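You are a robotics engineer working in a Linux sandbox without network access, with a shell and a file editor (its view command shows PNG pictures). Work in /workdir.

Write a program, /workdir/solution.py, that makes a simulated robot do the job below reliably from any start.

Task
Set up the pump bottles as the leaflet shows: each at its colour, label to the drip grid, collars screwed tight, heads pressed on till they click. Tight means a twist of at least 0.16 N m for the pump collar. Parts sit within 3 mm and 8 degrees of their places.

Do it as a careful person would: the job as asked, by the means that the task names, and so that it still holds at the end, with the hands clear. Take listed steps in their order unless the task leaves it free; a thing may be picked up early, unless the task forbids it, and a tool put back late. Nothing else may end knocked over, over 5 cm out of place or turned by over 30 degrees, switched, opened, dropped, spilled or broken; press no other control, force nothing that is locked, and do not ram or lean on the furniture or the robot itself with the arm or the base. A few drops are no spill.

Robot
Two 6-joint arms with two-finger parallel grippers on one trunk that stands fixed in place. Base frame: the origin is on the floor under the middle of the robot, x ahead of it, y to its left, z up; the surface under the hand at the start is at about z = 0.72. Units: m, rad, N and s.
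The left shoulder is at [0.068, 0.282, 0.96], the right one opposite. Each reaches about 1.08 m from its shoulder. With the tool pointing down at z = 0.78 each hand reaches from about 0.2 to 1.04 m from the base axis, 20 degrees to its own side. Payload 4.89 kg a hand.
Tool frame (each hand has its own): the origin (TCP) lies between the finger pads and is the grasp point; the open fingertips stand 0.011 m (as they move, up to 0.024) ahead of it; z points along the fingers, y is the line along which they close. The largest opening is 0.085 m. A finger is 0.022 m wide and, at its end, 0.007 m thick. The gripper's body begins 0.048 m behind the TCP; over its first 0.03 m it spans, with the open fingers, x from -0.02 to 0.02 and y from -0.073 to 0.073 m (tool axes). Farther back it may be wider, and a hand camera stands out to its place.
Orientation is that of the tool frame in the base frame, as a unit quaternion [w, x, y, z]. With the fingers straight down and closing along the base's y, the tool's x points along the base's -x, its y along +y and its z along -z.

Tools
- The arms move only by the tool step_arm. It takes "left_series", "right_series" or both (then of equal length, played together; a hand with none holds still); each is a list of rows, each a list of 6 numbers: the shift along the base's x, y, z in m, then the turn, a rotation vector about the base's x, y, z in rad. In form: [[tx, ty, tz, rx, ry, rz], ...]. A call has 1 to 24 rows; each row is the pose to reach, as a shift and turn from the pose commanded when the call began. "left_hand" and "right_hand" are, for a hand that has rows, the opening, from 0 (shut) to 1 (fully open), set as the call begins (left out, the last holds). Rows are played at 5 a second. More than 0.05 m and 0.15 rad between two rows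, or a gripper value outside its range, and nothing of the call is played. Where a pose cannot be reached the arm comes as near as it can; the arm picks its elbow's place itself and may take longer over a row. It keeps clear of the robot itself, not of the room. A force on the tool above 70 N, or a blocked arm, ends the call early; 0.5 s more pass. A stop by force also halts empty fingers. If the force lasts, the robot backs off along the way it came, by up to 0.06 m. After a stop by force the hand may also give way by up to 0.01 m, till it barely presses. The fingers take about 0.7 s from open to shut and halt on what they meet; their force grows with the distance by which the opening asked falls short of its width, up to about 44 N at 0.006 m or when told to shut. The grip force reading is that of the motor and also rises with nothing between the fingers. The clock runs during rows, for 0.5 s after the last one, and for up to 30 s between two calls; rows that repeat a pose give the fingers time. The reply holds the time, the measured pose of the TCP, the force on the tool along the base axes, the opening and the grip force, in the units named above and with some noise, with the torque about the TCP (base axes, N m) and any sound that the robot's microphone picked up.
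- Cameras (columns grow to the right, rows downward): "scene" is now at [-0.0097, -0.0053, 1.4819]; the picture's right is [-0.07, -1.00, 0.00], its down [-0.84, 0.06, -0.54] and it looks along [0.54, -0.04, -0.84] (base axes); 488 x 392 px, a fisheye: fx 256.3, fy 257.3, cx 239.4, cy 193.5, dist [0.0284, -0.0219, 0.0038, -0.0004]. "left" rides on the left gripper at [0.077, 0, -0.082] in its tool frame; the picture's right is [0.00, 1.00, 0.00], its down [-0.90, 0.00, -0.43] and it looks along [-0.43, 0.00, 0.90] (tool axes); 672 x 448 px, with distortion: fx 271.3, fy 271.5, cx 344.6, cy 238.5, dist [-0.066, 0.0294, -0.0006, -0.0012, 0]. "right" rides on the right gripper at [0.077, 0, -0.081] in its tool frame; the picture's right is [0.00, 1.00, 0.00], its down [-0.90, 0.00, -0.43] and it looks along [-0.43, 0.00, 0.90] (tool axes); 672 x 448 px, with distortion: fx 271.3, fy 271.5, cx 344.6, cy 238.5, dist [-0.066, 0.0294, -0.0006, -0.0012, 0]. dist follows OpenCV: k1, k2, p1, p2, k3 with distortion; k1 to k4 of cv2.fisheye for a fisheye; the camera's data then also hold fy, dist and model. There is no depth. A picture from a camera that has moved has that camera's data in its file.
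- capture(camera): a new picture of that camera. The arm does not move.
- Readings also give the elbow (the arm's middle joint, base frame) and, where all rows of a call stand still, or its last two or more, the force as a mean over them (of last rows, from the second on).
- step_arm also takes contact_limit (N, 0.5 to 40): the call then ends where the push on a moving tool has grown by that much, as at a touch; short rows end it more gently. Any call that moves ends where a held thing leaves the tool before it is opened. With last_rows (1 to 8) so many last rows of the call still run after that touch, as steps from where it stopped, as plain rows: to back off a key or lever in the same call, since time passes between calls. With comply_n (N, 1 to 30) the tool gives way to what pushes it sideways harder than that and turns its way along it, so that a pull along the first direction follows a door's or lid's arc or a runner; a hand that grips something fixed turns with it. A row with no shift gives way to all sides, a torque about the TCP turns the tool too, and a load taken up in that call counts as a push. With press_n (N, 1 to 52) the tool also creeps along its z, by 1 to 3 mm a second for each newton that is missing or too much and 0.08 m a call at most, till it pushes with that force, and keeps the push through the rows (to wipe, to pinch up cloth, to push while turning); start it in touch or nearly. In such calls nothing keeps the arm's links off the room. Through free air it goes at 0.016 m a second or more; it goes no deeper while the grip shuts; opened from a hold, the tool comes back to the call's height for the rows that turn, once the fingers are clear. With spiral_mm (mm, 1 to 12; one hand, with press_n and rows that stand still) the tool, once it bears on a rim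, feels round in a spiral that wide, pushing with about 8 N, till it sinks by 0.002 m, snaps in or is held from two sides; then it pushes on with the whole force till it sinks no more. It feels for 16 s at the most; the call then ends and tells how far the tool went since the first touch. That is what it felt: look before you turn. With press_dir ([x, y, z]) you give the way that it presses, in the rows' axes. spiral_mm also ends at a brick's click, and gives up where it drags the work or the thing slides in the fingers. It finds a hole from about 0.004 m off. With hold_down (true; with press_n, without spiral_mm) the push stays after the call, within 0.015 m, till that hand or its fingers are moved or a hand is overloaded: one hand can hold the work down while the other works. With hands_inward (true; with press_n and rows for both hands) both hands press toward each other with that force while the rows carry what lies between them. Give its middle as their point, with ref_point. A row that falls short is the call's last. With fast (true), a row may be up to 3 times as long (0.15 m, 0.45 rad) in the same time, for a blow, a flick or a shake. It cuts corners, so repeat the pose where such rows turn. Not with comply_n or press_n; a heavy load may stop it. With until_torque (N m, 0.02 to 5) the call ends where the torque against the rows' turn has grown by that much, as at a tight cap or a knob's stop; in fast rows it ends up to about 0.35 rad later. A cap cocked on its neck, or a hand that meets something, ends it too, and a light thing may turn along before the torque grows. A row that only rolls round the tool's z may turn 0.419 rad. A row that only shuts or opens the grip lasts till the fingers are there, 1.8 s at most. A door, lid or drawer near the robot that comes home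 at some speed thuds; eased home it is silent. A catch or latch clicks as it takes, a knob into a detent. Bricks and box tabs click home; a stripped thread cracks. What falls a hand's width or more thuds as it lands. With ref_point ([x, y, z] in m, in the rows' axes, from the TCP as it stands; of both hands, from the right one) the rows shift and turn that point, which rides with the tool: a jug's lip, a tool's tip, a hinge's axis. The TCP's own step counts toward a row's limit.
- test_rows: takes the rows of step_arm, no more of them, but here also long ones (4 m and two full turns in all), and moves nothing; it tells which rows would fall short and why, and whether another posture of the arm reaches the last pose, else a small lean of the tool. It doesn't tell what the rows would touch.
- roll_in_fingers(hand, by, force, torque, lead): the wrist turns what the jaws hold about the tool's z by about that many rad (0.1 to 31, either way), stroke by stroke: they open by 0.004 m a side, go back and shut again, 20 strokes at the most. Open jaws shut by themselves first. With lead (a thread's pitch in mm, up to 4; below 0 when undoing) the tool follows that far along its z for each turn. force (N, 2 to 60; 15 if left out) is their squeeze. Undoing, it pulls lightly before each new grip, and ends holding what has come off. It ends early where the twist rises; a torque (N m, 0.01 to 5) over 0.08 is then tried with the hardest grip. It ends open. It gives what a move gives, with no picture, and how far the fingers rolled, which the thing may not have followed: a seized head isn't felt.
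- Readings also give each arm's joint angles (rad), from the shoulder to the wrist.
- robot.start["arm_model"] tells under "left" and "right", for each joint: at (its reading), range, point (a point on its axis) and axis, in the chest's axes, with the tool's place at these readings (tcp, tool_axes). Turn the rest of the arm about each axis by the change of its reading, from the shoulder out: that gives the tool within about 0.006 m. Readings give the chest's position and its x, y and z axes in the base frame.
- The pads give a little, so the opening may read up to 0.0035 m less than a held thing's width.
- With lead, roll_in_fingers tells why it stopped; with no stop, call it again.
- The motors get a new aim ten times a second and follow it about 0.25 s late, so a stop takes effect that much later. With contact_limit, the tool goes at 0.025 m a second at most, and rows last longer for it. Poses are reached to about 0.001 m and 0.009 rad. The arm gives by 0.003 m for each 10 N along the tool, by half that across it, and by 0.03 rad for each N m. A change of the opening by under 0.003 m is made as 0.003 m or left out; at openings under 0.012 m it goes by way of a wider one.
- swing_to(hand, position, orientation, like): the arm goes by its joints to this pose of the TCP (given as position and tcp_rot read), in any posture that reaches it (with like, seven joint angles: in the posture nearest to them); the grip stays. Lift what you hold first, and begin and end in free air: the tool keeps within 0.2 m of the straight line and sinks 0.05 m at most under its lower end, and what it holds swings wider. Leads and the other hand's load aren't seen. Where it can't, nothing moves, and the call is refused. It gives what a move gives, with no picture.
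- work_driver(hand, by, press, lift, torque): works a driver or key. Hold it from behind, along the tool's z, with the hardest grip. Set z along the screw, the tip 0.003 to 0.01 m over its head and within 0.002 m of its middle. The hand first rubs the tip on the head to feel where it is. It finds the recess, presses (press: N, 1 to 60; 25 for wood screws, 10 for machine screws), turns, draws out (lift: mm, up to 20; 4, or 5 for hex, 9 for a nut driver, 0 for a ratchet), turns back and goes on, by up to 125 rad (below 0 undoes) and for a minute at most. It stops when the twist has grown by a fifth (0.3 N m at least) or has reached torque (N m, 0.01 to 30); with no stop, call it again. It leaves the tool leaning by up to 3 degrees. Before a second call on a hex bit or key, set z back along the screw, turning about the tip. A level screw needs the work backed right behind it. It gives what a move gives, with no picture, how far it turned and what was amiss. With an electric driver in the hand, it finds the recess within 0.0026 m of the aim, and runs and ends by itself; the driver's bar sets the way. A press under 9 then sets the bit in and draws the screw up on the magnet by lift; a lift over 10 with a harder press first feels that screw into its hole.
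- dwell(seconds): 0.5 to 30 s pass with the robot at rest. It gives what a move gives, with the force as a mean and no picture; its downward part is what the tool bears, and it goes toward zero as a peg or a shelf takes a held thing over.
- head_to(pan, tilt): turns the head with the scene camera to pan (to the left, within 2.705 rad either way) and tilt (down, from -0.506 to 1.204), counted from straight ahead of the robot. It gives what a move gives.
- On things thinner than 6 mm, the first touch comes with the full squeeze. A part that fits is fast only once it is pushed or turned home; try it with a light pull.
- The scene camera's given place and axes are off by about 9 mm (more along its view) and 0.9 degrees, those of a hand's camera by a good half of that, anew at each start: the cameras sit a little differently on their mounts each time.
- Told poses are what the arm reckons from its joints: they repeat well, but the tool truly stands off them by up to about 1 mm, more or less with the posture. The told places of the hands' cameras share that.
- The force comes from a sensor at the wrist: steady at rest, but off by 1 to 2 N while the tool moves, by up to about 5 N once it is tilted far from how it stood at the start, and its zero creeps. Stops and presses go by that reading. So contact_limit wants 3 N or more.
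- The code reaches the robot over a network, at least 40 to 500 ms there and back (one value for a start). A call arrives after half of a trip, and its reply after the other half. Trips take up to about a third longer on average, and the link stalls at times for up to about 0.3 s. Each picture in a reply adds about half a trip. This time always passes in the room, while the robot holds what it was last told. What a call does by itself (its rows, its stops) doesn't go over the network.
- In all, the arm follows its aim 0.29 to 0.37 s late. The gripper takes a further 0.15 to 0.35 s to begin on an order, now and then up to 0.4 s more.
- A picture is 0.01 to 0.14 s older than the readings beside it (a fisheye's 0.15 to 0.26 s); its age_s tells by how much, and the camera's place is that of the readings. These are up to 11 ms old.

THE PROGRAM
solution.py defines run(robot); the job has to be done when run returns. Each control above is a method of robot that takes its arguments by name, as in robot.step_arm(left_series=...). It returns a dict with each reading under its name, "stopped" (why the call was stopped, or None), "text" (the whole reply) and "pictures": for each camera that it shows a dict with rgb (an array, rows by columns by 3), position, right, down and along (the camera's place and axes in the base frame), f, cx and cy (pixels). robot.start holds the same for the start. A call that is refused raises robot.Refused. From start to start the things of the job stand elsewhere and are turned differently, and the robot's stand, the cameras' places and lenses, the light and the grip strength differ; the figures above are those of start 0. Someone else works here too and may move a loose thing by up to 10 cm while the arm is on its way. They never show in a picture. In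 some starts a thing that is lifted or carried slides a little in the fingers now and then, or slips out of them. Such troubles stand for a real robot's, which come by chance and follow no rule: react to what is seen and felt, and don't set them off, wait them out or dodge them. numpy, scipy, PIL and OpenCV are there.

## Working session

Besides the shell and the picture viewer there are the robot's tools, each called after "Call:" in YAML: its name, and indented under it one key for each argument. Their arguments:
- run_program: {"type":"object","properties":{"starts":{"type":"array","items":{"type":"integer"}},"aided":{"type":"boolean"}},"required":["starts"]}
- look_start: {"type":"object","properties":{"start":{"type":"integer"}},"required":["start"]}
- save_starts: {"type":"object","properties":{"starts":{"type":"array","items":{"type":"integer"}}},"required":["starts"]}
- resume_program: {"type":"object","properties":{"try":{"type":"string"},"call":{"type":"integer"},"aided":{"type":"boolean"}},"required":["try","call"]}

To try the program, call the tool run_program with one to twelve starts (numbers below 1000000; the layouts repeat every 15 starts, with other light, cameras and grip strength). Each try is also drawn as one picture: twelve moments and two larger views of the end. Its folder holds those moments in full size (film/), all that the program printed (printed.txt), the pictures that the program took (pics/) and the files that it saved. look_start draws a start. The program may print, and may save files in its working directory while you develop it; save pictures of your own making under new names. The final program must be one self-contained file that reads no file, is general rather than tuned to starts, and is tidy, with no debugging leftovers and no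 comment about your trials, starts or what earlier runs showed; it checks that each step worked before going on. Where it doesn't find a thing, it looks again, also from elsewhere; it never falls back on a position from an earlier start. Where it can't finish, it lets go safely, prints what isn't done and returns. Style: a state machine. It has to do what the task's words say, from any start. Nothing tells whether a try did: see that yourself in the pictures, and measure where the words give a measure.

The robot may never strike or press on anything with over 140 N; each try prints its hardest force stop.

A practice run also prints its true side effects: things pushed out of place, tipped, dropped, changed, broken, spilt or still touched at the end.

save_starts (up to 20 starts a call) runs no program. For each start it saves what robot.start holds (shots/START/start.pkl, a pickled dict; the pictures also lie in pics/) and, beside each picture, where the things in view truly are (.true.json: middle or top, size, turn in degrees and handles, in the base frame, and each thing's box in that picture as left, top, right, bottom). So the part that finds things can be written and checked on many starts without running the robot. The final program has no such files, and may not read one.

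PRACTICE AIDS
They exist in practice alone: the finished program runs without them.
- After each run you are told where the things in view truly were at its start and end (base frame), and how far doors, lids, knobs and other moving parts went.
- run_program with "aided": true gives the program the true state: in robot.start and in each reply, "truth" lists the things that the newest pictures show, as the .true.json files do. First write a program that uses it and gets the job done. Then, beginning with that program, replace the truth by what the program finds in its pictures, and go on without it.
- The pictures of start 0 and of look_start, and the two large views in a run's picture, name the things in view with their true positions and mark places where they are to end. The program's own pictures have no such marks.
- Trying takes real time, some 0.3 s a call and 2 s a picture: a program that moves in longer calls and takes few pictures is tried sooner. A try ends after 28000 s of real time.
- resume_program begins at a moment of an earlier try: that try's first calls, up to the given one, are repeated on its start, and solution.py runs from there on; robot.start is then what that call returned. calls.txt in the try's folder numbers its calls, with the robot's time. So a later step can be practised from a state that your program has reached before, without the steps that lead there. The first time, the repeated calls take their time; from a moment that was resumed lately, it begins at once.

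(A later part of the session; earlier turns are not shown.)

```bash
cd /workdir && head -c 29000 src/f_job.py
```

```text
# ----------------------------------------------------------------------------------------------
# How each kind of thing is taken, and where it goes
# ----------------------------------------------------------------------------------------------

@dataclass(eq=False)
class Kind:
    """Lengths are in mm and angles in degrees; of the headings and tilts the first are liked best."""
    name: str
    look: Look
    period: float       # the turn after which it looks the same
    width: float        # between the pads
    tips: float         # how near its origin the fingertips come down
    headings: tuple     # of the tool, in the thing's frame
    tilts: tuple
    lift: float         # how far it is drawn straight up
    entry: float        # how far above its seat it begins to go on or in
    loose_at: float     # how far above its seat it may stop while it isn't fastened

    @property
    def shape(self):
        return self.look.shape

    @property
    def gape(self):
        """The opening with which the fingers come."""
        return (self.width + 20) * MM

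    @property
    def slack(self):
        """The opening with which they let go."""
        return (self.width + 10) * MM

    def grip(self, heading, tilt):
        """The tool's pose in the thing's frame."""
        axes = tool_axes(heading, tilt)
        tips = (EZ * (self.tips + 11 * abs(np.sin(tilt))) + turn(EZ * heading) @ EX * 9 * np.sin(tilt)) * MM
        return Pose(tips - axes[:, 2] * fingertip(self.width * MM), axes)

    def turned_like(self, pose, other):
        """Of the poses that look the same, the one that is turned most like the other."""
        change = wrap(pose.yaw - other.yaw)
        return pose.spun(wrap(change, self.period * DEG) - change)


ROUND = 0.01
SMALL_TILTS = (0, 5, -5, 10, -10, 15, 20, 25, 30)
GRID_KIND = Kind("drip grid", GRID_LOOK, 180, 36, 7, (180,), SMALL_TILTS, 30, 4.6, 0)
BOTTLE_KINDS = {colour: Kind(f"{colour} bottle", bottle_look(colour), 360, 24, 99.5,
                             (130, 115, 145, 100, 160, 85, 175, 70, 190, 45, 215),
                             tuple(range(20, 66, 5)), 30, STAND_TOP - STAND_FLOOR, 0) for colour in COLOURS}
INSERT_KIND = Kind("insert", INSERT_LOOK, ROUND, 14, 4.5, (90,), SMALL_TILTS, 95, 84, 0)
COLLAR_KIND = Kind("collar", COLLAR_LOOK, ROUND, 32, 3, (90,), SMALL_TILTS, 25,
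                   STEM_TOP - COLLAR_SEAT, THREAD_START - COLLAR_SEAT)
HEAD_KIND = Kind("head", HEAD_LOOK, 360, 21, 2, (90, 75, 105, 60, 120), SMALL_TILTS, 25,
                 STEM_TOP - HEAD_SEAT, 5)
KINDS = (GRID_KIND, *BOTTLE_KINDS.values(), INSERT_KIND, COLLAR_KIND, HEAD_KIND)


@dataclass(eq=False)
class Thing:
    kind: Kind
    pose: Pose


@dataclass(eq=False)
class Step:
    """One thing to be put in its place. The place is in the stand's frame, the seat is that far above it (mm)."""
    name: str
    kind: Kind
    place: Pose
    height: float = 0.0
    fastened: bool = False
    done: Pose = None   # where it was then seen to be

    @property
    def seat(self):
        return self.place.raised(self.height * MM)


def leaflet_steps(tab_colours):
    pockets = {colour: Pose(np.array([x, POCKET_Y, STAND_FLOOR]) * MM) for colour, x in zip(tab_colours, POCKET_X)}
    steps = [Step("drip grid in its frame", GRID_KIND, Pose(np.array([0, GRID_Y, STAND_FLOOR]) * MM))]
    steps += [Step(f"{colour} bottle at its tab", BOTTLE_KINDS[colour], place) for colour, place in pockets.items()]
    for kind, height, how in ((INSERT_KIND, BOTTLE_HEIGHT, "in"), (COLLAR_KIND, COLLAR_SEAT, "tight on"),
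                              (HEAD_KIND, HEAD_SEAT, "clicked onto")):
        steps += [Step(f"{kind.name} {how} the {colour} bottle", kind, place, height) for colour, place in pockets.items()]
    return steps


def clearance(opening, tool, obstacles):
    """The least room, up to 20 mm, between the obstacles and the gripper on its way to a pose and from it."""
    gripper = gripper_shape(opening, True)
    points = np.vstack([pose.at(shape.skin) for shape, pose in obstacles])
    points = points[points[:, 2] > tool.at(gripper.skin)[:, 2].min()]
    points = points[np.linalg.norm(points - tool.p, axis=1) < 0.25]
    way = (tool, backed(tool, 0.03), backed(tool, 0.06), tool.raised(0.04))
    return min(-gripper.depth(pose.local(points)).max(initial=-20 * MM) for pose in way)


def plan_grip(thing, seat, obstacles, shunned):
    """The best way to take a thing to its seat: its pose, turned as it will be seated, and the grip."""
    kind = thing.kind
    choices = []
    for spin in np.arange(0, 360, max(kind.period, 15)):
        for (h, heading), (t, tilt) in itertools.product(enumerate(kind.headings), enumerate(kind.tilts)):
            pose, grip = thing.pose.spun(spin * DEG), kind.grip(heading * DEG, tilt * DEG)
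            take, put = pose @ grip, seat @ grip
            if all(map(reachable, (take, take.raised(kind.lift * MM), put, put.raised((kind.entry + 10) * MM)))):
                cost = 0.4 * h + 0.5 * t + abs(roll_of(take)) + 3 * sum(take.angle(other) < 0.4 for other in shunned)
                choices.append((cost, pose, grip))
    best = (np.inf, None, None)
    for cost, pose, grip in sorted(choices, key=lambda choice: choice[0]):
        if cost > best[0]:
            break
        room = clearance(kind.gape, pose @ grip, obstacles)
        cost += max(12 - room / MM, 0) ** 2 / 8
        if room > 0 and cost < best[0] and clearance(kind.slack, seat @ grip, obstacles) > 1 * MM:
            best = (cost, pose, grip)
    return best[1:]


# ----------------------------------------------------------------------------------------------
# The job
# ----------------------------------------------------------------------------------------------

CLEAR_Z = 1.08                  # of the TCP, above everything on the table
TABLE_CIRCLE = (0.7, 0.1), 0.6  # the part of the table that the arm can serve
MOST_VISITS = 8                 # of one state for one step
TIGHT = 0.27                    # N m, with a margin over the twist that is asked
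STROKE_END = 2.6                # of the wrist's last joint, either way


class State(enum.Enum):
    PARK = enum.auto()
    SURVEY = enum.auto()
    CALIBRATE = enum.auto()
    TAKE_STOCK = enum.auto()
    CHOOSE = enum.auto()
    LOOK_AROUND = enum.auto()
    APPROACH = enum.auto()
    GRASP = enum.auto()
    CARRY = enum.auto()
    SEAT = enum.auto()
    VERIFY = enum.auto()
    TIGHTEN = enum.auto()
    PRESS = enum.auto()
    RECOVER = enum.auto()
    INSPECT = enum.auto()
    GIVE_UP = enum.auto()
    DONE = enum.auto()


class Job:
    """Each state has the method of its name, which returns the next state."""

    def __init__(self, robot):
        self.robot, self.arm = robot, Arm(robot, "left")
        self.visits = Counter()
        self.views = []         # of the last survey
        self.stand = None       # its pose
        self.rack = []          # its shape and pose, once known
        self.loose = []         # the things that lie about
        self.steps = []
        self.step = None        # the one in hand
        self.thing = None       # the thing for that step
        self.grip = None        # the tool's pose in that thing's frame
        self.holding = False
        self.shunned = []       # poses of the tool at which a grasp failed

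    def run(self):
        state = State.PARK
        while state is not State.DONE:
            self.visits[state] += 1
            if self.visits[state] > MOST_VISITS:
                state = State.GIVE_UP
            try:
                state = getattr(self, state.name.lower())()
            except (Stopped, self.robot.Refused) as trouble:
                print(f"Interrupted in {state.name}: {trouble}")
                state = State.DONE if state is State.GIVE_UP else State.RECOVER
        undone = [step.name for step in self.steps if not step.done] if self.steps else ["all; the stand wasn't found"]
        print("Not done: " + "; ".join(undone) if undone else "The pump bottles are set up.")

    # ---- what is known

    def assembly(self):
        """The stand with all that is in its place."""
        return Assembly([(STAND, Pose())] + [(step.kind.shape, step.done) for step in self.steps if step.done])

    def around(self):
        """The shapes and poses of what isn't part of the stand, without the thing being worked on."""
        return self.rack + [(thing.kind.shape, thing.pose) for thing in self.loose if thing is not self.thing]

    def obstacles(self):
        return [(shape, self.stand @ place) for shape, place in self.assembly().parts] + self.around()

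    def load(self):
        return [(self.thing.kind.shape, self.arm.pose @ self.grip.inverse())] if self.holding else []

    def safe_height(self, tool):
        """The height of the TCP at which the hand and its load pass over everything that stands."""
        top = max(pose.p[2] + shape.high[2] for shape, pose in self.obstacles())
        lowest = min(pose.at(shape.skin)[:, 2].min() - at.p[2] for at in (tool, self.arm.pose) for shape, pose in
                     [(gripper_shape(0.03, True), at)] + [(shape, at @ self.grip.inverse()) for shape, _ in self.load()])
        return max(top, TRAY_Z + BOTTLE_HEIGHT * MM) + 25 * MM - lowest

    def travel(self, goal, **options):
        self.arm.travel(goal, self.safe_height(goal), **options)

    def still_holding(self):
        return abs(self.arm.opening - self.thing.kind.width * MM) < 4 * MM

    def search(self, kind, views, centre, radius):
        """Add the things of a kind that show within a circle, as many as are still missing."""
        missing = sum(step.kind is kind and not step.done for step in self.steps)
        missing -= sum(thing.kind is kind for thing in self.loose)
        if missing > 0:
            fits = find(kind.look, views, centre, radius, self.obstacles())
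            self.loose += [Thing(kind, fit.pose) for fit in fits[:missing]]

    def follow_stand(self, view):
        """Bring the stand's pose up to date; tells whether it was seen."""
        look, hiding = replace(STAND_LOOK, shape=self.assembly()), self.around() + self.load()
        fit = fit_shape(look.shape, self.stand, [view], standing(self.stand), screens=hiding)
        fits = [fit] if fit.support > 0.7 and fit.count > 150 else find(look, [view], self.stand.p, 0.15, hiding, [fit.pose])
        if fits:
            self.stand = Pose.upright(*fits[0].pose.p, fits[0].pose.yaw)
        return bool(fits)

    def follow_load(self, view):
        """Bring the grip up to date: the thing may have slid or swung between the pads."""
        (shape, pose), = self.load()
        ahead, across, along = self.arm.pose.R.T
        pads = self.arm.pose.at(EZ * 18 * MM)
        firm, slid = (fit_shape(shape, pose, [view], [
            slide(ahead, max(play, 0.7) * MM), slide(across, 0.5 * MM), slide(along, play * MM),
            swing(across, pads, 1.5 * play * DEG), swing(ahead, pads, 0.3 * DEG),
            swing(pose.R[:, 2], pose.p, 2 * DEG)], reaches) for play, reaches in ((0.25, (3, 2, 1.5)), (2.5, (9, 6, 4, 2, 1.5))))
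        fit = slid if slid.support > firm.support + 0.08 else firm
        if fit.support > 0.4:
            self.grip = fit.pose.inverse() @ self.arm.pose

    def seat_in(self, view, screens):
        """Where the step's thing belongs; a bottle has a little play in its pocket."""
        place = self.stand @ self.step.place
        stack = [(step.kind.shape, Pose(EZ * step.height * MM)) for step in self.steps
                 if step.done and step.place is self.step.place]
        if stack:
            others = [(shape, pose) for shape, pose in self.obstacles() if pose.level_distance(place) > 5 * MM]
            fit = fit_shape(Assembly(stack), place, [view], standing(place, 0.7 * MM, 0.2 * MM), (3, 2, 1.5),
                            others + screens)
            if fit.support > 0.5 and fit.pose.distance(place) < 2.5 * MM:
                place = Pose(fit.pose.p, place.R)
        return place.raised(self.step.height * MM)

    def fit_at_seat(self, step, seat, view):
        """The best fit of a step's thing at or a little above its seat."""
        kind = step.kind
        hiding = [(shape, pose.raised(-1.2 * MM)) for shape, pose in self.obstacles()
                  if shape is not kind.shape or pose.distance(seat) > 5 * MM]
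        fits = [fit_shape(kind.shape, pose, [view], standing(pose, 0.2 * MM, 3 * MM)
                          + [swing(axis, pose.p, 0.5 * DEG) for axis in (EX, EY)], screens=hiding)
                for pose in (seat.raised(height * MM) for height in (0, 4.5, 9))]
        return max(fits, key=lambda fit: fit.evidence)

    @staticmethod
    def sits(step, seat, fit, above=0.0):
        """Whether a fit shows a thing at its seat, or no more than so far above it (mm)."""
        turned = step.kind.turned_like(fit.pose, seat).angle(seat)
        return (fit.support > 0.5 and fit.pose.level_distance(seat) < 2.2 * MM and turned < 6 * DEG
                and -3 < (fit.pose.p[2] - seat.p[2]) / MM < 2.5 + above)

    # ---- getting to know the table

    def park(self):
        spare = Arm(self.robot, "right")
        spare.move(spare.pose.raised(1.1 - spare.pose.p[2]), Pose((0.35, -0.55, 1.1), spare.pose.R))
        return State.SURVEY

    def survey(self):
        """Take pictures of the whole table, each time from other places, and find the stand in them."""
        aside = (0, 10, -8)[(self.visits[State.SURVEY] - 1) % 3]
        self.views = []
        for radius, tilt, bearings in ((0.58, 0, (5, -25, -55)), (0.78, 15, (-55, -25, 5))):
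            for bearing in (np.array(bearings) + aside) * DEG:
                point = (*(SHOULDER + turn(EZ * bearing) @ EX * radius)[:2], CLEAR_Z)
                self.arm.travel(Pose(point, tool_axes(bearing, tilt * DEG)), CLEAR_Z,
                                opening=None if self.holding else FULL_OPENING)
                self.views.append(self.arm.look())
                self.views[-1].screens += self.load()
        look, freedoms = replace(STAND_LOOK, shape=self.assembly()), standing if self.steps else adrift
        fits = [fit for view in self.views for fit in find(look, [view], *TABLE_CIRCLE, freedoms=freedoms)]
        if not fits:
            return State.SURVEY
        pose = max(fits, key=lambda fit: fit.evidence).pose
        self.stand = Pose.upright(*pose.p[:2], TABLE_Z, pose.yaw)
        return State.CALIBRATE if not self.steps else State.CARRY if self.holding else State.TAKE_STOCK

    def calibrate(self):
        """Look at the stand from several sides to learn how the camera sits, and read its tabs."""
        close = []
        for heading, tilt in ((160, 0), (90, 25), (25, 0), (90, -10)):
            middle = self.stand.at(EZ * 25 * MM)
            self.travel(self.arm.vantage(middle, self.stand.yaw + heading * DEG, tilt * DEG, 0.24))
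            close.append(self.arm.look())
        fit = calibrate_mount(self.views + close, self.stand)
        if fit.support < 0.65:
            return State.SURVEY
        self.stand, self.arm.mount = fit.pose, close[0].mount
        tabs = self.stand.at(np.array(TABS) * MM)
        self.steps = leaflet_steps(max(itertools.permutations(COLOURS), key=lambda colours: sum(
            view.feature(colour, tab).sum() for view in close for colour, tab in zip(colours, tabs))))
        return State.TAKE_STOCK

    def take_stock(self):
        self.loose, self.thing, rack, self.rack = [], None, self.rack, []
        for kind in KINDS:
            self.search(kind, self.views, *TABLE_CIRCLE)
        inserts = [thing.pose.p for thing in self.loose if thing.kind is INSERT_KIND]
        if len(inserts) == len(COLOURS):
            a, b = max(itertools.combinations(inserts, 2), key=lambda ends: np.linalg.norm(ends[0] - ends[1]))
            rack = [(RACK, Pose.upright(*(a + b) / 2, np.arctan2(*(b - a)[1::-1])))]
        self.rack = rack
        return State.CHOOSE

    def look_around(self):
        """The thing isn't where it was last known: look at that place from two sides."""
        kind, place = self.thing.kind, self.thing.pose
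        self.loose, self.thing = [thing for thing in self.loose if thing is not self.thing], None
        middle = np.r_[place.p[:2], kind.look.floors[0] + kind.shape.high[2]]
        views = []
        for aside in (-35, 35):
            heading = posture(Pose(middle, tool_axes(0)))[0] + aside * DEG
            self.travel(self.arm.vantage(middle, heading, 0, 0.3), opening=FULL_OPENING)
            views.append(self.arm.look())
        self.follow_stand(views[-1])
        self.search(kind, views, middle, 0.2)
        return State.CHOOSE

    # ---- taking a thing to its place

    def choose(self):
        """Take the leaflet's next step with the nearest thing that it can use."""
        waiting = [step for step in self.steps if not step.done]
        if not waiting:
            return State.INSPECT
        pairs = [(step, thing) for step in waiting for thing in self.loose
                 if thing.kind is step.kind and step.kind.shape is waiting[0].kind.shape]
        if not pairs:
            return State.SURVEY
        self.step, self.thing = min(pairs, key=lambda pair: np.linalg.norm(pair[1].pose.p - SHOULDER))
        return State.APPROACH

    def approach(self):
        """Hover over the thing and see whether it is still there."""
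        thing, kind = self.thing, self.thing.kind
        pose, self.grip = plan_grip(thing, self.stand @ self.step.seat, self.obstacles(), self.shunned)
        if pose is None:
            print(f"No way to take the {kind.name} where it stands.")
            return State.LOOK_AROUND
        take = pose @ self.grip
        self.travel(within_reach(backed(take, max(self.safe_height(take) - take.p[2], 0.04))), opening=kind.gape)
        self.views = [self.arm.look()]
        fits = find(kind.look, self.views, pose.p, 0.13, self.obstacles(), hints=[pose])
        if not fits:
            return State.LOOK_AROUND
        thing.pose = kind.turned_like(min((fit.pose for fit in fits), key=pose.distance), pose)
        return State.GRASP if thing.pose.distance(pose) < 6 * MM and thing.pose.angle(pose) < 12 * DEG else State.APPROACH

    def grasp(self):
        arm, thing, kind = self.arm, self.thing, self.thing.kind
        take = thing.pose @ self.grip
        arm.move(backed(take, (kind.shape.high[2] - kind.tips * MM) + 10 * MM), rest=1)
        arrived = arm.move(take, stride=5 * MM, contact_limit=5)
        fit = fit_shape(kind.shape, thing.pose, self.views + [arm.look()], standing(thing.pose, height=2 * MM),
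                        screens=self.obstacles())
        pose = kind.turned_like(fit.pose, thing.pose)
        floor = min(kind.look.floors, key=lambda z: abs(z - pose.p[2]))
        if abs(floor - pose.p[2]) < 1.5 * MM:
            pose = pose.raised(0.7 * (floor - pose.p[2]))
        if arrived and fit.support > 0.5 and pose.distance(thing.pose) < 6 * MM:
            thing.pose = pose
            if arm.pose.distance(pose @ self.grip) > 0.8 * MM or arm.pose.angle(pose @ self.grip) > 1.5 * DEG:
                arm.move(pose @ self.grip, stride=3 * MM)
            self.grip = pose.inverse() @ arm.pose
            arm.set_fingers(0)
            if self.still_holding():
                self.holding = True
                arm.move(arm.pose.raised(kind.lift * MM), stride=15 * MM, rest=0)
                return State.CARRY
            arm.set_fingers(kind.gape)
        if not arrived:
            self.shunned.append(take)
        arm.move(backed(arm.pose, 0.04))
        return State.APPROACH

    def carry(self):
        """Bring the thing high over its seat and see whether the stand is still there."""
        put = self.stand @ self.step.seat @ self.grip
        self.travel(within_reach(put.raised(self.safe_height(put) - put.p[2])))
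        if not self.still_holding():
            return State.RECOVER
        view, before = self.arm.look(), self.stand
        self.follow_load(view)
        if not self.follow_stand(view):
            return State.SURVEY
        return State.SEAT if self.stand.distance(before) < 15 * MM else State.CARRY

    def seat(self):
        """Line the thing up just over its seat, lower it until it touches, and let go if it is in."""
        arm, kind = self.arm, self.step.kind
        arm.move((self.stand @ self.step.seat @ self.grip).raised((kind.entry + 10) * MM))
        view, before = arm.look(), self.stand
        self.follow_load(view)
        if not self.follow_stand(view) or self.stand.distance(before) > 6 * MM:
            return State.CARRY
        seat = self.seat_in(view, self.load())
        put = seat @ self.grip
        arm.move(put.raised((kind.entry + 3) * MM), stride=4 * MM)
        free_push = arm.push

        def stands_proud():
            return (arm.pose.p[2] - put.p[2]) / MM > kind.loose_at + 2

        if kind.entry > 20:
            arm.move(put.raised((kind.loose_at + 6) * MM), stride=4 * MM, rest=0, contact_limit=4)
        if not arm.reply["stopped"]:
            arm.move(put.raised(-3 * MM), stride=2 * MM, contact_limit=4)
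        if stands_proud() and self.visits[State.SEAT] > 1 and self.still_holding():
            arm.rest(press_n=8, press_dir=[0, 0, -1], spiral_mm=3)
        if kind is HEAD_KIND and not stands_proud():
            for force in (12, 20):
                if not self.step.fastened:
                    arm.rest(6, press_n=force, press_dir=[0, 0, -1])
                    self.step.fastened = arm.heard_click
        if not self.still_holding():
            return State.RECOVER
        if stands_proud():
            arm.move(arm.pose.raised(put.p[2] + (kind.entry + 10) * MM - arm.pose.p[2]), stride=10 * MM)
            return State.SEAT
        arm.ease(free_push)
        arm.set_fingers(kind.slack)
        self.holding = False
        return State.VERIFY

    def verify(self):
        """Look at what was done, from a little above."""
        arm, step, kind = self.arm, self.step, self.step.kind
        clear = backed(arm.pose, 0.045)
        arm.move(clear, stride=0.02, rest=0)
        arm.travel(Pose(clear.p, (self.stand @ step.seat @ self.grip).R), clear.p[2], opening=FULL_OPENING)
        view = arm.look()
        self.follow_stand(view)
        seat = self.stand @ step.seat
        seat = self.seat_in(view, [(kind.shape, seat), (kind.shape, seat.raised(kind.loose_at * MM))])
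        fit = self.fit_at_seat(step, seat, view)
        if fit.support < 0.5:
            self.thing.pose = seat
            return State.LOOK_AROUND
        self.thing.pose = kind.turned_like(fit.pose, seat)
        if self.sits(step, seat, fit) and (step.fastened or not kind.loose_at):
            step.done = self.stand.inverse() @ Pose.upright(*self.thing.pose.p, self.thing.pose.yaw)
            self.loose.remove(self.thing)
            self.visits.clear()
            self.shunned.clear()
            return State.CHOOSE
        if kind.loose_at and self.sits(step, seat, fit, kind.loose_at):
            self.thing.pose = seat.raised(fit.pose.p[2] - seat.p[2])
            return State.TIGHTEN if kind is COLLAR_KIND else State.PRESS
        return State.APPROACH

    # ---- fastening

    def tighten(self):
        """Run the collar down in strokes with a light grip, slowly near its seat, then twist it tight."""
        arm, collar = self.arm, self.thing.pose
        wide, light = 0.042, 0.030
        take = collar.raised(1 * MM) @ COLLAR_KIND.grip(np.pi / 2, 0)
        arm.move(take.raised(0.03), opening=wide, rest=0)
        if not arm.move(take, stride=5 * MM, contact_limit=5):
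            return State.VERIFY
        height = arm.pose.p[2]
        quick = (collar.p[2] - (self.stand @ self.step.seat).p[2] - 1.6 * MM) / THREAD_LEAD
        turned = 0.0
        while turned < 36 and not self.step.fastened:
            arm.roll(STROKE_END - arm.wrist, height - arm.pose.p[2])
            arm.move(Pose((*take.p[:2], height), arm.pose.R))
            free_push, free_twist = arm.push, arm.twist
            arm.set_fingers(light)
            seated = False
            while not seated and arm.wrist > 0.2 - STROKE_END:
                start = arm.wrist
                angle = min(start + STROKE_END, quick - turned if turned < quick - 0.1 else 0.9)
                sink = angle * THREAD_LEAD + (1 * MM if arm.push - free_push < 2 else 0)
                ran = arm.roll(-angle, -sink, 0.4 if turned < quick - 0.1 else 0.04, until_torque=0.08)
                turned += start - arm.wrist
                seated = not ran or arm.twist - free_twist > 0.12
            if seated:
                self.step.fastened = self.twist_tight(free_push, free_twist)
                turned += 1
            height = arm.pose.p[2]
            arm.ease(free_push)
            arm.set_fingers(wide)
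        return State.VERIFY

    def twist_tight(self, free_push, free_twist):
        """With the hardest grip, bearing down to steady the stand, turn in small steps; tells whether it is tight."""
        arm = self.arm
        arm.set_fingers(0)
        arm.move(arm.pose.raised(-GIVE * np.clip(7 - arm.push + free_push, 0, 7)))
        for _ in range(25):
            twist = arm.twist - free_twist
            if twist > TIGHT or arm.wrist < -2.95:
                break
            arm.roll(-0.012 if twist > 0.1 else 0.0 - 0.02)
        return arm.twist - free_twist > TIGHT

    def press(self):
        """Push the head home with the shut fingertips, harder and harder until it clicks."""
        arm = self.arm
        touch = Pose(self.thing.pose.at(EZ * (HEAD.high[2] + fingertip(0))), tool_axes(self.stand.yaw + np.pi / 2))
        arm.move(touch.raised(0.025), rest=0)
        arm.move(touch.raised(6 * MM), opening=0, rest=5)
        free_push = arm.push
        arm.move(touch.raised(-4 * MM), stride=2 * MM, contact_limit=4)
        for force in (20, 30, 40, 52):
            arm.rest(6, press_n=force)
            if arm.heard_click:
                break
        self.step.fastened = True
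        arm.ease(free_push)
        return State.VERIFY

    # ---- troubles and the end

    def recover(self):
        """After a stopped move: go on with what is still held, else see where it has got to."""
        arm = self.arm
        dropped = self.holding and not self.still_holding()
        if dropped:
            self.holding = False
            self.thing.pose = arm.pose @ self.grip.inverse()
            if self.thing.pose.level_distance(self.stand @ self.step.seat) < 15 * MM:
                return State.VERIFY
        elif not self.holding and self.thing:
            arm.set_fingers(max(arm.opening, self.thing.kind.gape))
        arm.move(within_reach(arm.pose.raised(0.04)), stride=0.02)
        return State.CARRY if self.holding else State.LOOK_AROUND if dropped else State.SURVEY

    def inspect(self):
        """Look the whole set over once more."""
        self.thing = None
        self.travel(self.arm.vantage(self.stand.at((0, 0, 0.09)), self.stand.yaw + np.pi / 2, 15 * DEG, 0.24),
                    opening=FULL_OPENING)
        view = self.arm.look()
        if not self.follow_stand(view):
            return State.SURVEY
        for step in self.steps:
            if step.kind in (GRID_KIND, HEAD_KIND):
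                seat = self.stand @ step.seat
                if not self.sits(step, seat, self.fit_at_seat(step, seat, view)):
                    step.done = None
        self.arm.move(within_reach(self.arm.pose.raised(CLEAR_Z - self.arm.pose.p[2])))
        return State.DONE

    def give_up(self):
        """Put back what is held and take the hand away."""
        arm = self.arm
        if self.holding and self.still_holding():
            put = self.thing.pose @ self.grip
            self.travel(put.raised(self.thing.kind.lift * MM))
            arm.move(put.raised(-4 * MM), stride=3 * MM, contact_limit=4)
        if self.thing:
            arm.set_fingers(max(arm.opening, self.thing.kind.gape))
        self.holding = False
        arm.move(backed(arm.pose, 0.04), within_reach(arm.pose.raised(max(CLEAR_Z - arm.pose.p[2], 0.04))))
        return State.DONE


def run(robot):
    Job(robot).run()
```

```bash
cd /workdir && cat dev/trace.py dev/base.py build.sh; ls runs; wc runs/017_start0/trace.txt; ls runs/017_start0
```

```text
# ---- development trace (not part of the final program)
import time as _time
_log=open('trace.txt','w')
def _say(*a): print(*a,file=_log,flush=True)
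def _f(p): return '%s y%.1f l%.1f'%((p.p*1e3).round(1),p.yaw/DEG,p.lean/DEG)
_names={id(v):k for k,v in list(globals().items()) if isinstance(v,Shape)}
def _nm(s): return _names.get(id(s)) or _names[id(s.parts[0][0])]+'+%d'%(len(s.parts)-1)
_depth=[0]; _n=[0]; _job=[None]
_fit_shape,_find=fit_shape,find
def fit_shape(shape,pose,*a,**k):
    f=_fit_shape(shape,pose,*a,**k)
    if not _depth[0]: _say('    fit',_nm(shape),'d',((f.pose.p-pose.p)*1e3).round(1),(turn_of(f.pose.R@pose.R.T)/DEG).round(1),'n',f.count,'s %.2f'%f.support)
    return f
def find(look,views,*a,**k):
    _depth[0]+=1; t=_time.process_time(); r=_find(look,views,*a,**k); _depth[0]-=1
    _say('    find',_nm(look.shape),'%.1fs'%(_time.process_time()-t),' | '.join('%s n%d s%.2f'%(_f(f.pose),f.count,f.support) for f in r)); return r
_step,_look=Arm.step,Arm.look
def _step2(s,rows,opening=None,**o):
    try: return _step(s,rows,opening,**dict(o))
    finally:
        _n[0]+=1; r=s.reply; extra=[l for l in r['text'].split('\n') if not l.startswith(('left_','right_','chest','head pan','clock','left joints','right joints'))]
        _say('  #%d t%.0f'%(_n[0],r['clock']),'r%d'%len(rows),'' if opening is None else 'o=%.0f'%(opening*1e3),' '.join('%s=%s'%(k[:5],v) for k,v in o.items() if k!='press_dir'),(s.pose.p*1e3).round(1),'j%.2f'%s.wrist,'F',r[s.side+'_ft_force'],'Tz %.2f'%s.twist,'o%.1f'%(s.opening*1e3),' '.join(extra).replace('(left hand)','').replace('the force on the tool changed by as much as was asked','touch')[:150])
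def _look2(s):
    _n[0]+=1; _say('  #%d look'%_n[0]); return _look(s)
Arm.step,Arm.look=_step2,_look2
_plan=plan_grip
def plan_grip(thing,seat,*a):
    t=_time.process_time(); p,g=_plan(thing,seat,*a)
    if p is not None: T=p@g; _say('    plan %.1fs'%(_time.process_time()-t),_f(p),'heading %.0f tilt %.0f stretch %.3f'%(heading_of(T)/DEG,(np.pi-T.lean)/DEG,posture(T)[1]))
    return p,g
def _wrap(name):
    m=getattr(Job,name)
    def w(s):
        _job[0]=s; _say(name.upper(),s.visits[State[name.upper()]],s.step.name if s.step else ''); return m(s)
    setattr(Job,name,w)
for _s in State:
    if _s is not State.DONE: _wrap(_s.name.lower())
import sys,glob,os,json,pickle,time
sys.path.insert(0,'/workdir/dev')
for _f in sorted(glob.glob('/workdir/src/[a-e]_*.py')): exec(open(_f).read())
from util import load,save
def fmt(p): return '%s yaw %.2f lean %.2f'%((p.p*1e3).round(2),p.yaw/DEG,p.lean/DEG)
CAM=Pose([0.07675,0,-0.0814],Rotation.from_matrix(np.array([[0,1,0],[-0.9026,0,-0.4305],[-0.4305,0,0.9026]]).T).as_matrix())
def mkview(path,mount=Pose(),w=0.085):
    v=View(load(path),mount); v.screens=[(gripper_shape(w),v.told@CAM.inverse())]; return v
def tile(ims,cols):
    h=max(i.shape[0] for i in ims); w=max(i.shape[1] for i in ims); rows=(len(ims)+cols-1)//cols
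    W=np.zeros((rows*h,cols*w,3),'u1')
    for k,i in enumerate(ims): W[(k//cols)*h:(k//cols)*h+i.shape[0],(k%cols)*w:(k%cols)*w+i.shape[1]]=i
    return W
def draw(view,items,scale=3,crop=None):
    im=cv2.resize(view.rgb.astype('u1'),None,fx=scale,fy=scale,interpolation=cv2.INTER_CUBIC); allp=[]
    for it in items:
        pts,px,nr=view.outline(it[0],it[1],it[2] if len(it)>2 else ())
        if not len(px): continue
        allp.append(px); off,st=view.find_edges(px,nr,1.5)
        for p,o,s in zip(px,off,st):
            q=(p+0.5)*scale-0.5
            cv2.circle(im,(int(q[0]*8),int(q[1]*8)),7,(0,255,0) if abs(o)<0.8 and s>7 else (255,0,0),-1,cv2.LINE_AA,3)
    if crop=='auto' and allp:
        a=np.vstack(allp); lo=np.maximum(a.min(0)-12,0).astype(int); hi=(a.max(0)+12).astype(int); crop=(*lo,*hi)
    if crop is not None and crop!='auto': im=im[crop[1]*scale:crop[3]*scale,crop[0]*scale:crop[2]*scale]
    return im
M13=Pose(np.array([-1.46,1.66,-3.3])*MM,turn(np.array([-0.18,-0.06,-0.89])*DEG))
def runpic(run,call):
    """picture file of the look with this call number in the trace"""
    d=glob.glob(f'/workdir/runs/{run}*')[0]
    looks=[int(l.split()[0][1:]) for l in open(d+'/trace.txt') if l.rstrip().endswith(' look')]
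    return sorted(glob.glob(d+'/pics/*left.png'),key=lambda p:int(os.path.basename(p).split('_')[0]))[1:][looks.index(int(call))]
#!/bin/sh
cd /workdir; cat src/a_geom.py src/b_shapes.py src/c_view.py src/d_search.py src/e_arm.py src/f_job.py > solution.py
[ "$1" = final ] || cat dev/trace.py >> solution.py
python3 -m py_compile solution.py && wc -l solution.py
002_start1
003_start0
004_start13
005_start13
006_start13
007_start13
008_start13
009_start13
010_start13
011_start13
012_start0
012_start1
012_start2
012_start3
012_start4
012_start5
012_start6
012_start7
013_start10
013_start11
013_start12
013_start14
013_start8
013_start9
014_start0
015_start0
016_start0
016_start13
016_start3
017_start0
017_start13
 1042 13018 67135 runs/017_start0/trace.txt
calls.txt
film
film.png
pics
printed.txt
solution.py
trace.txt
```

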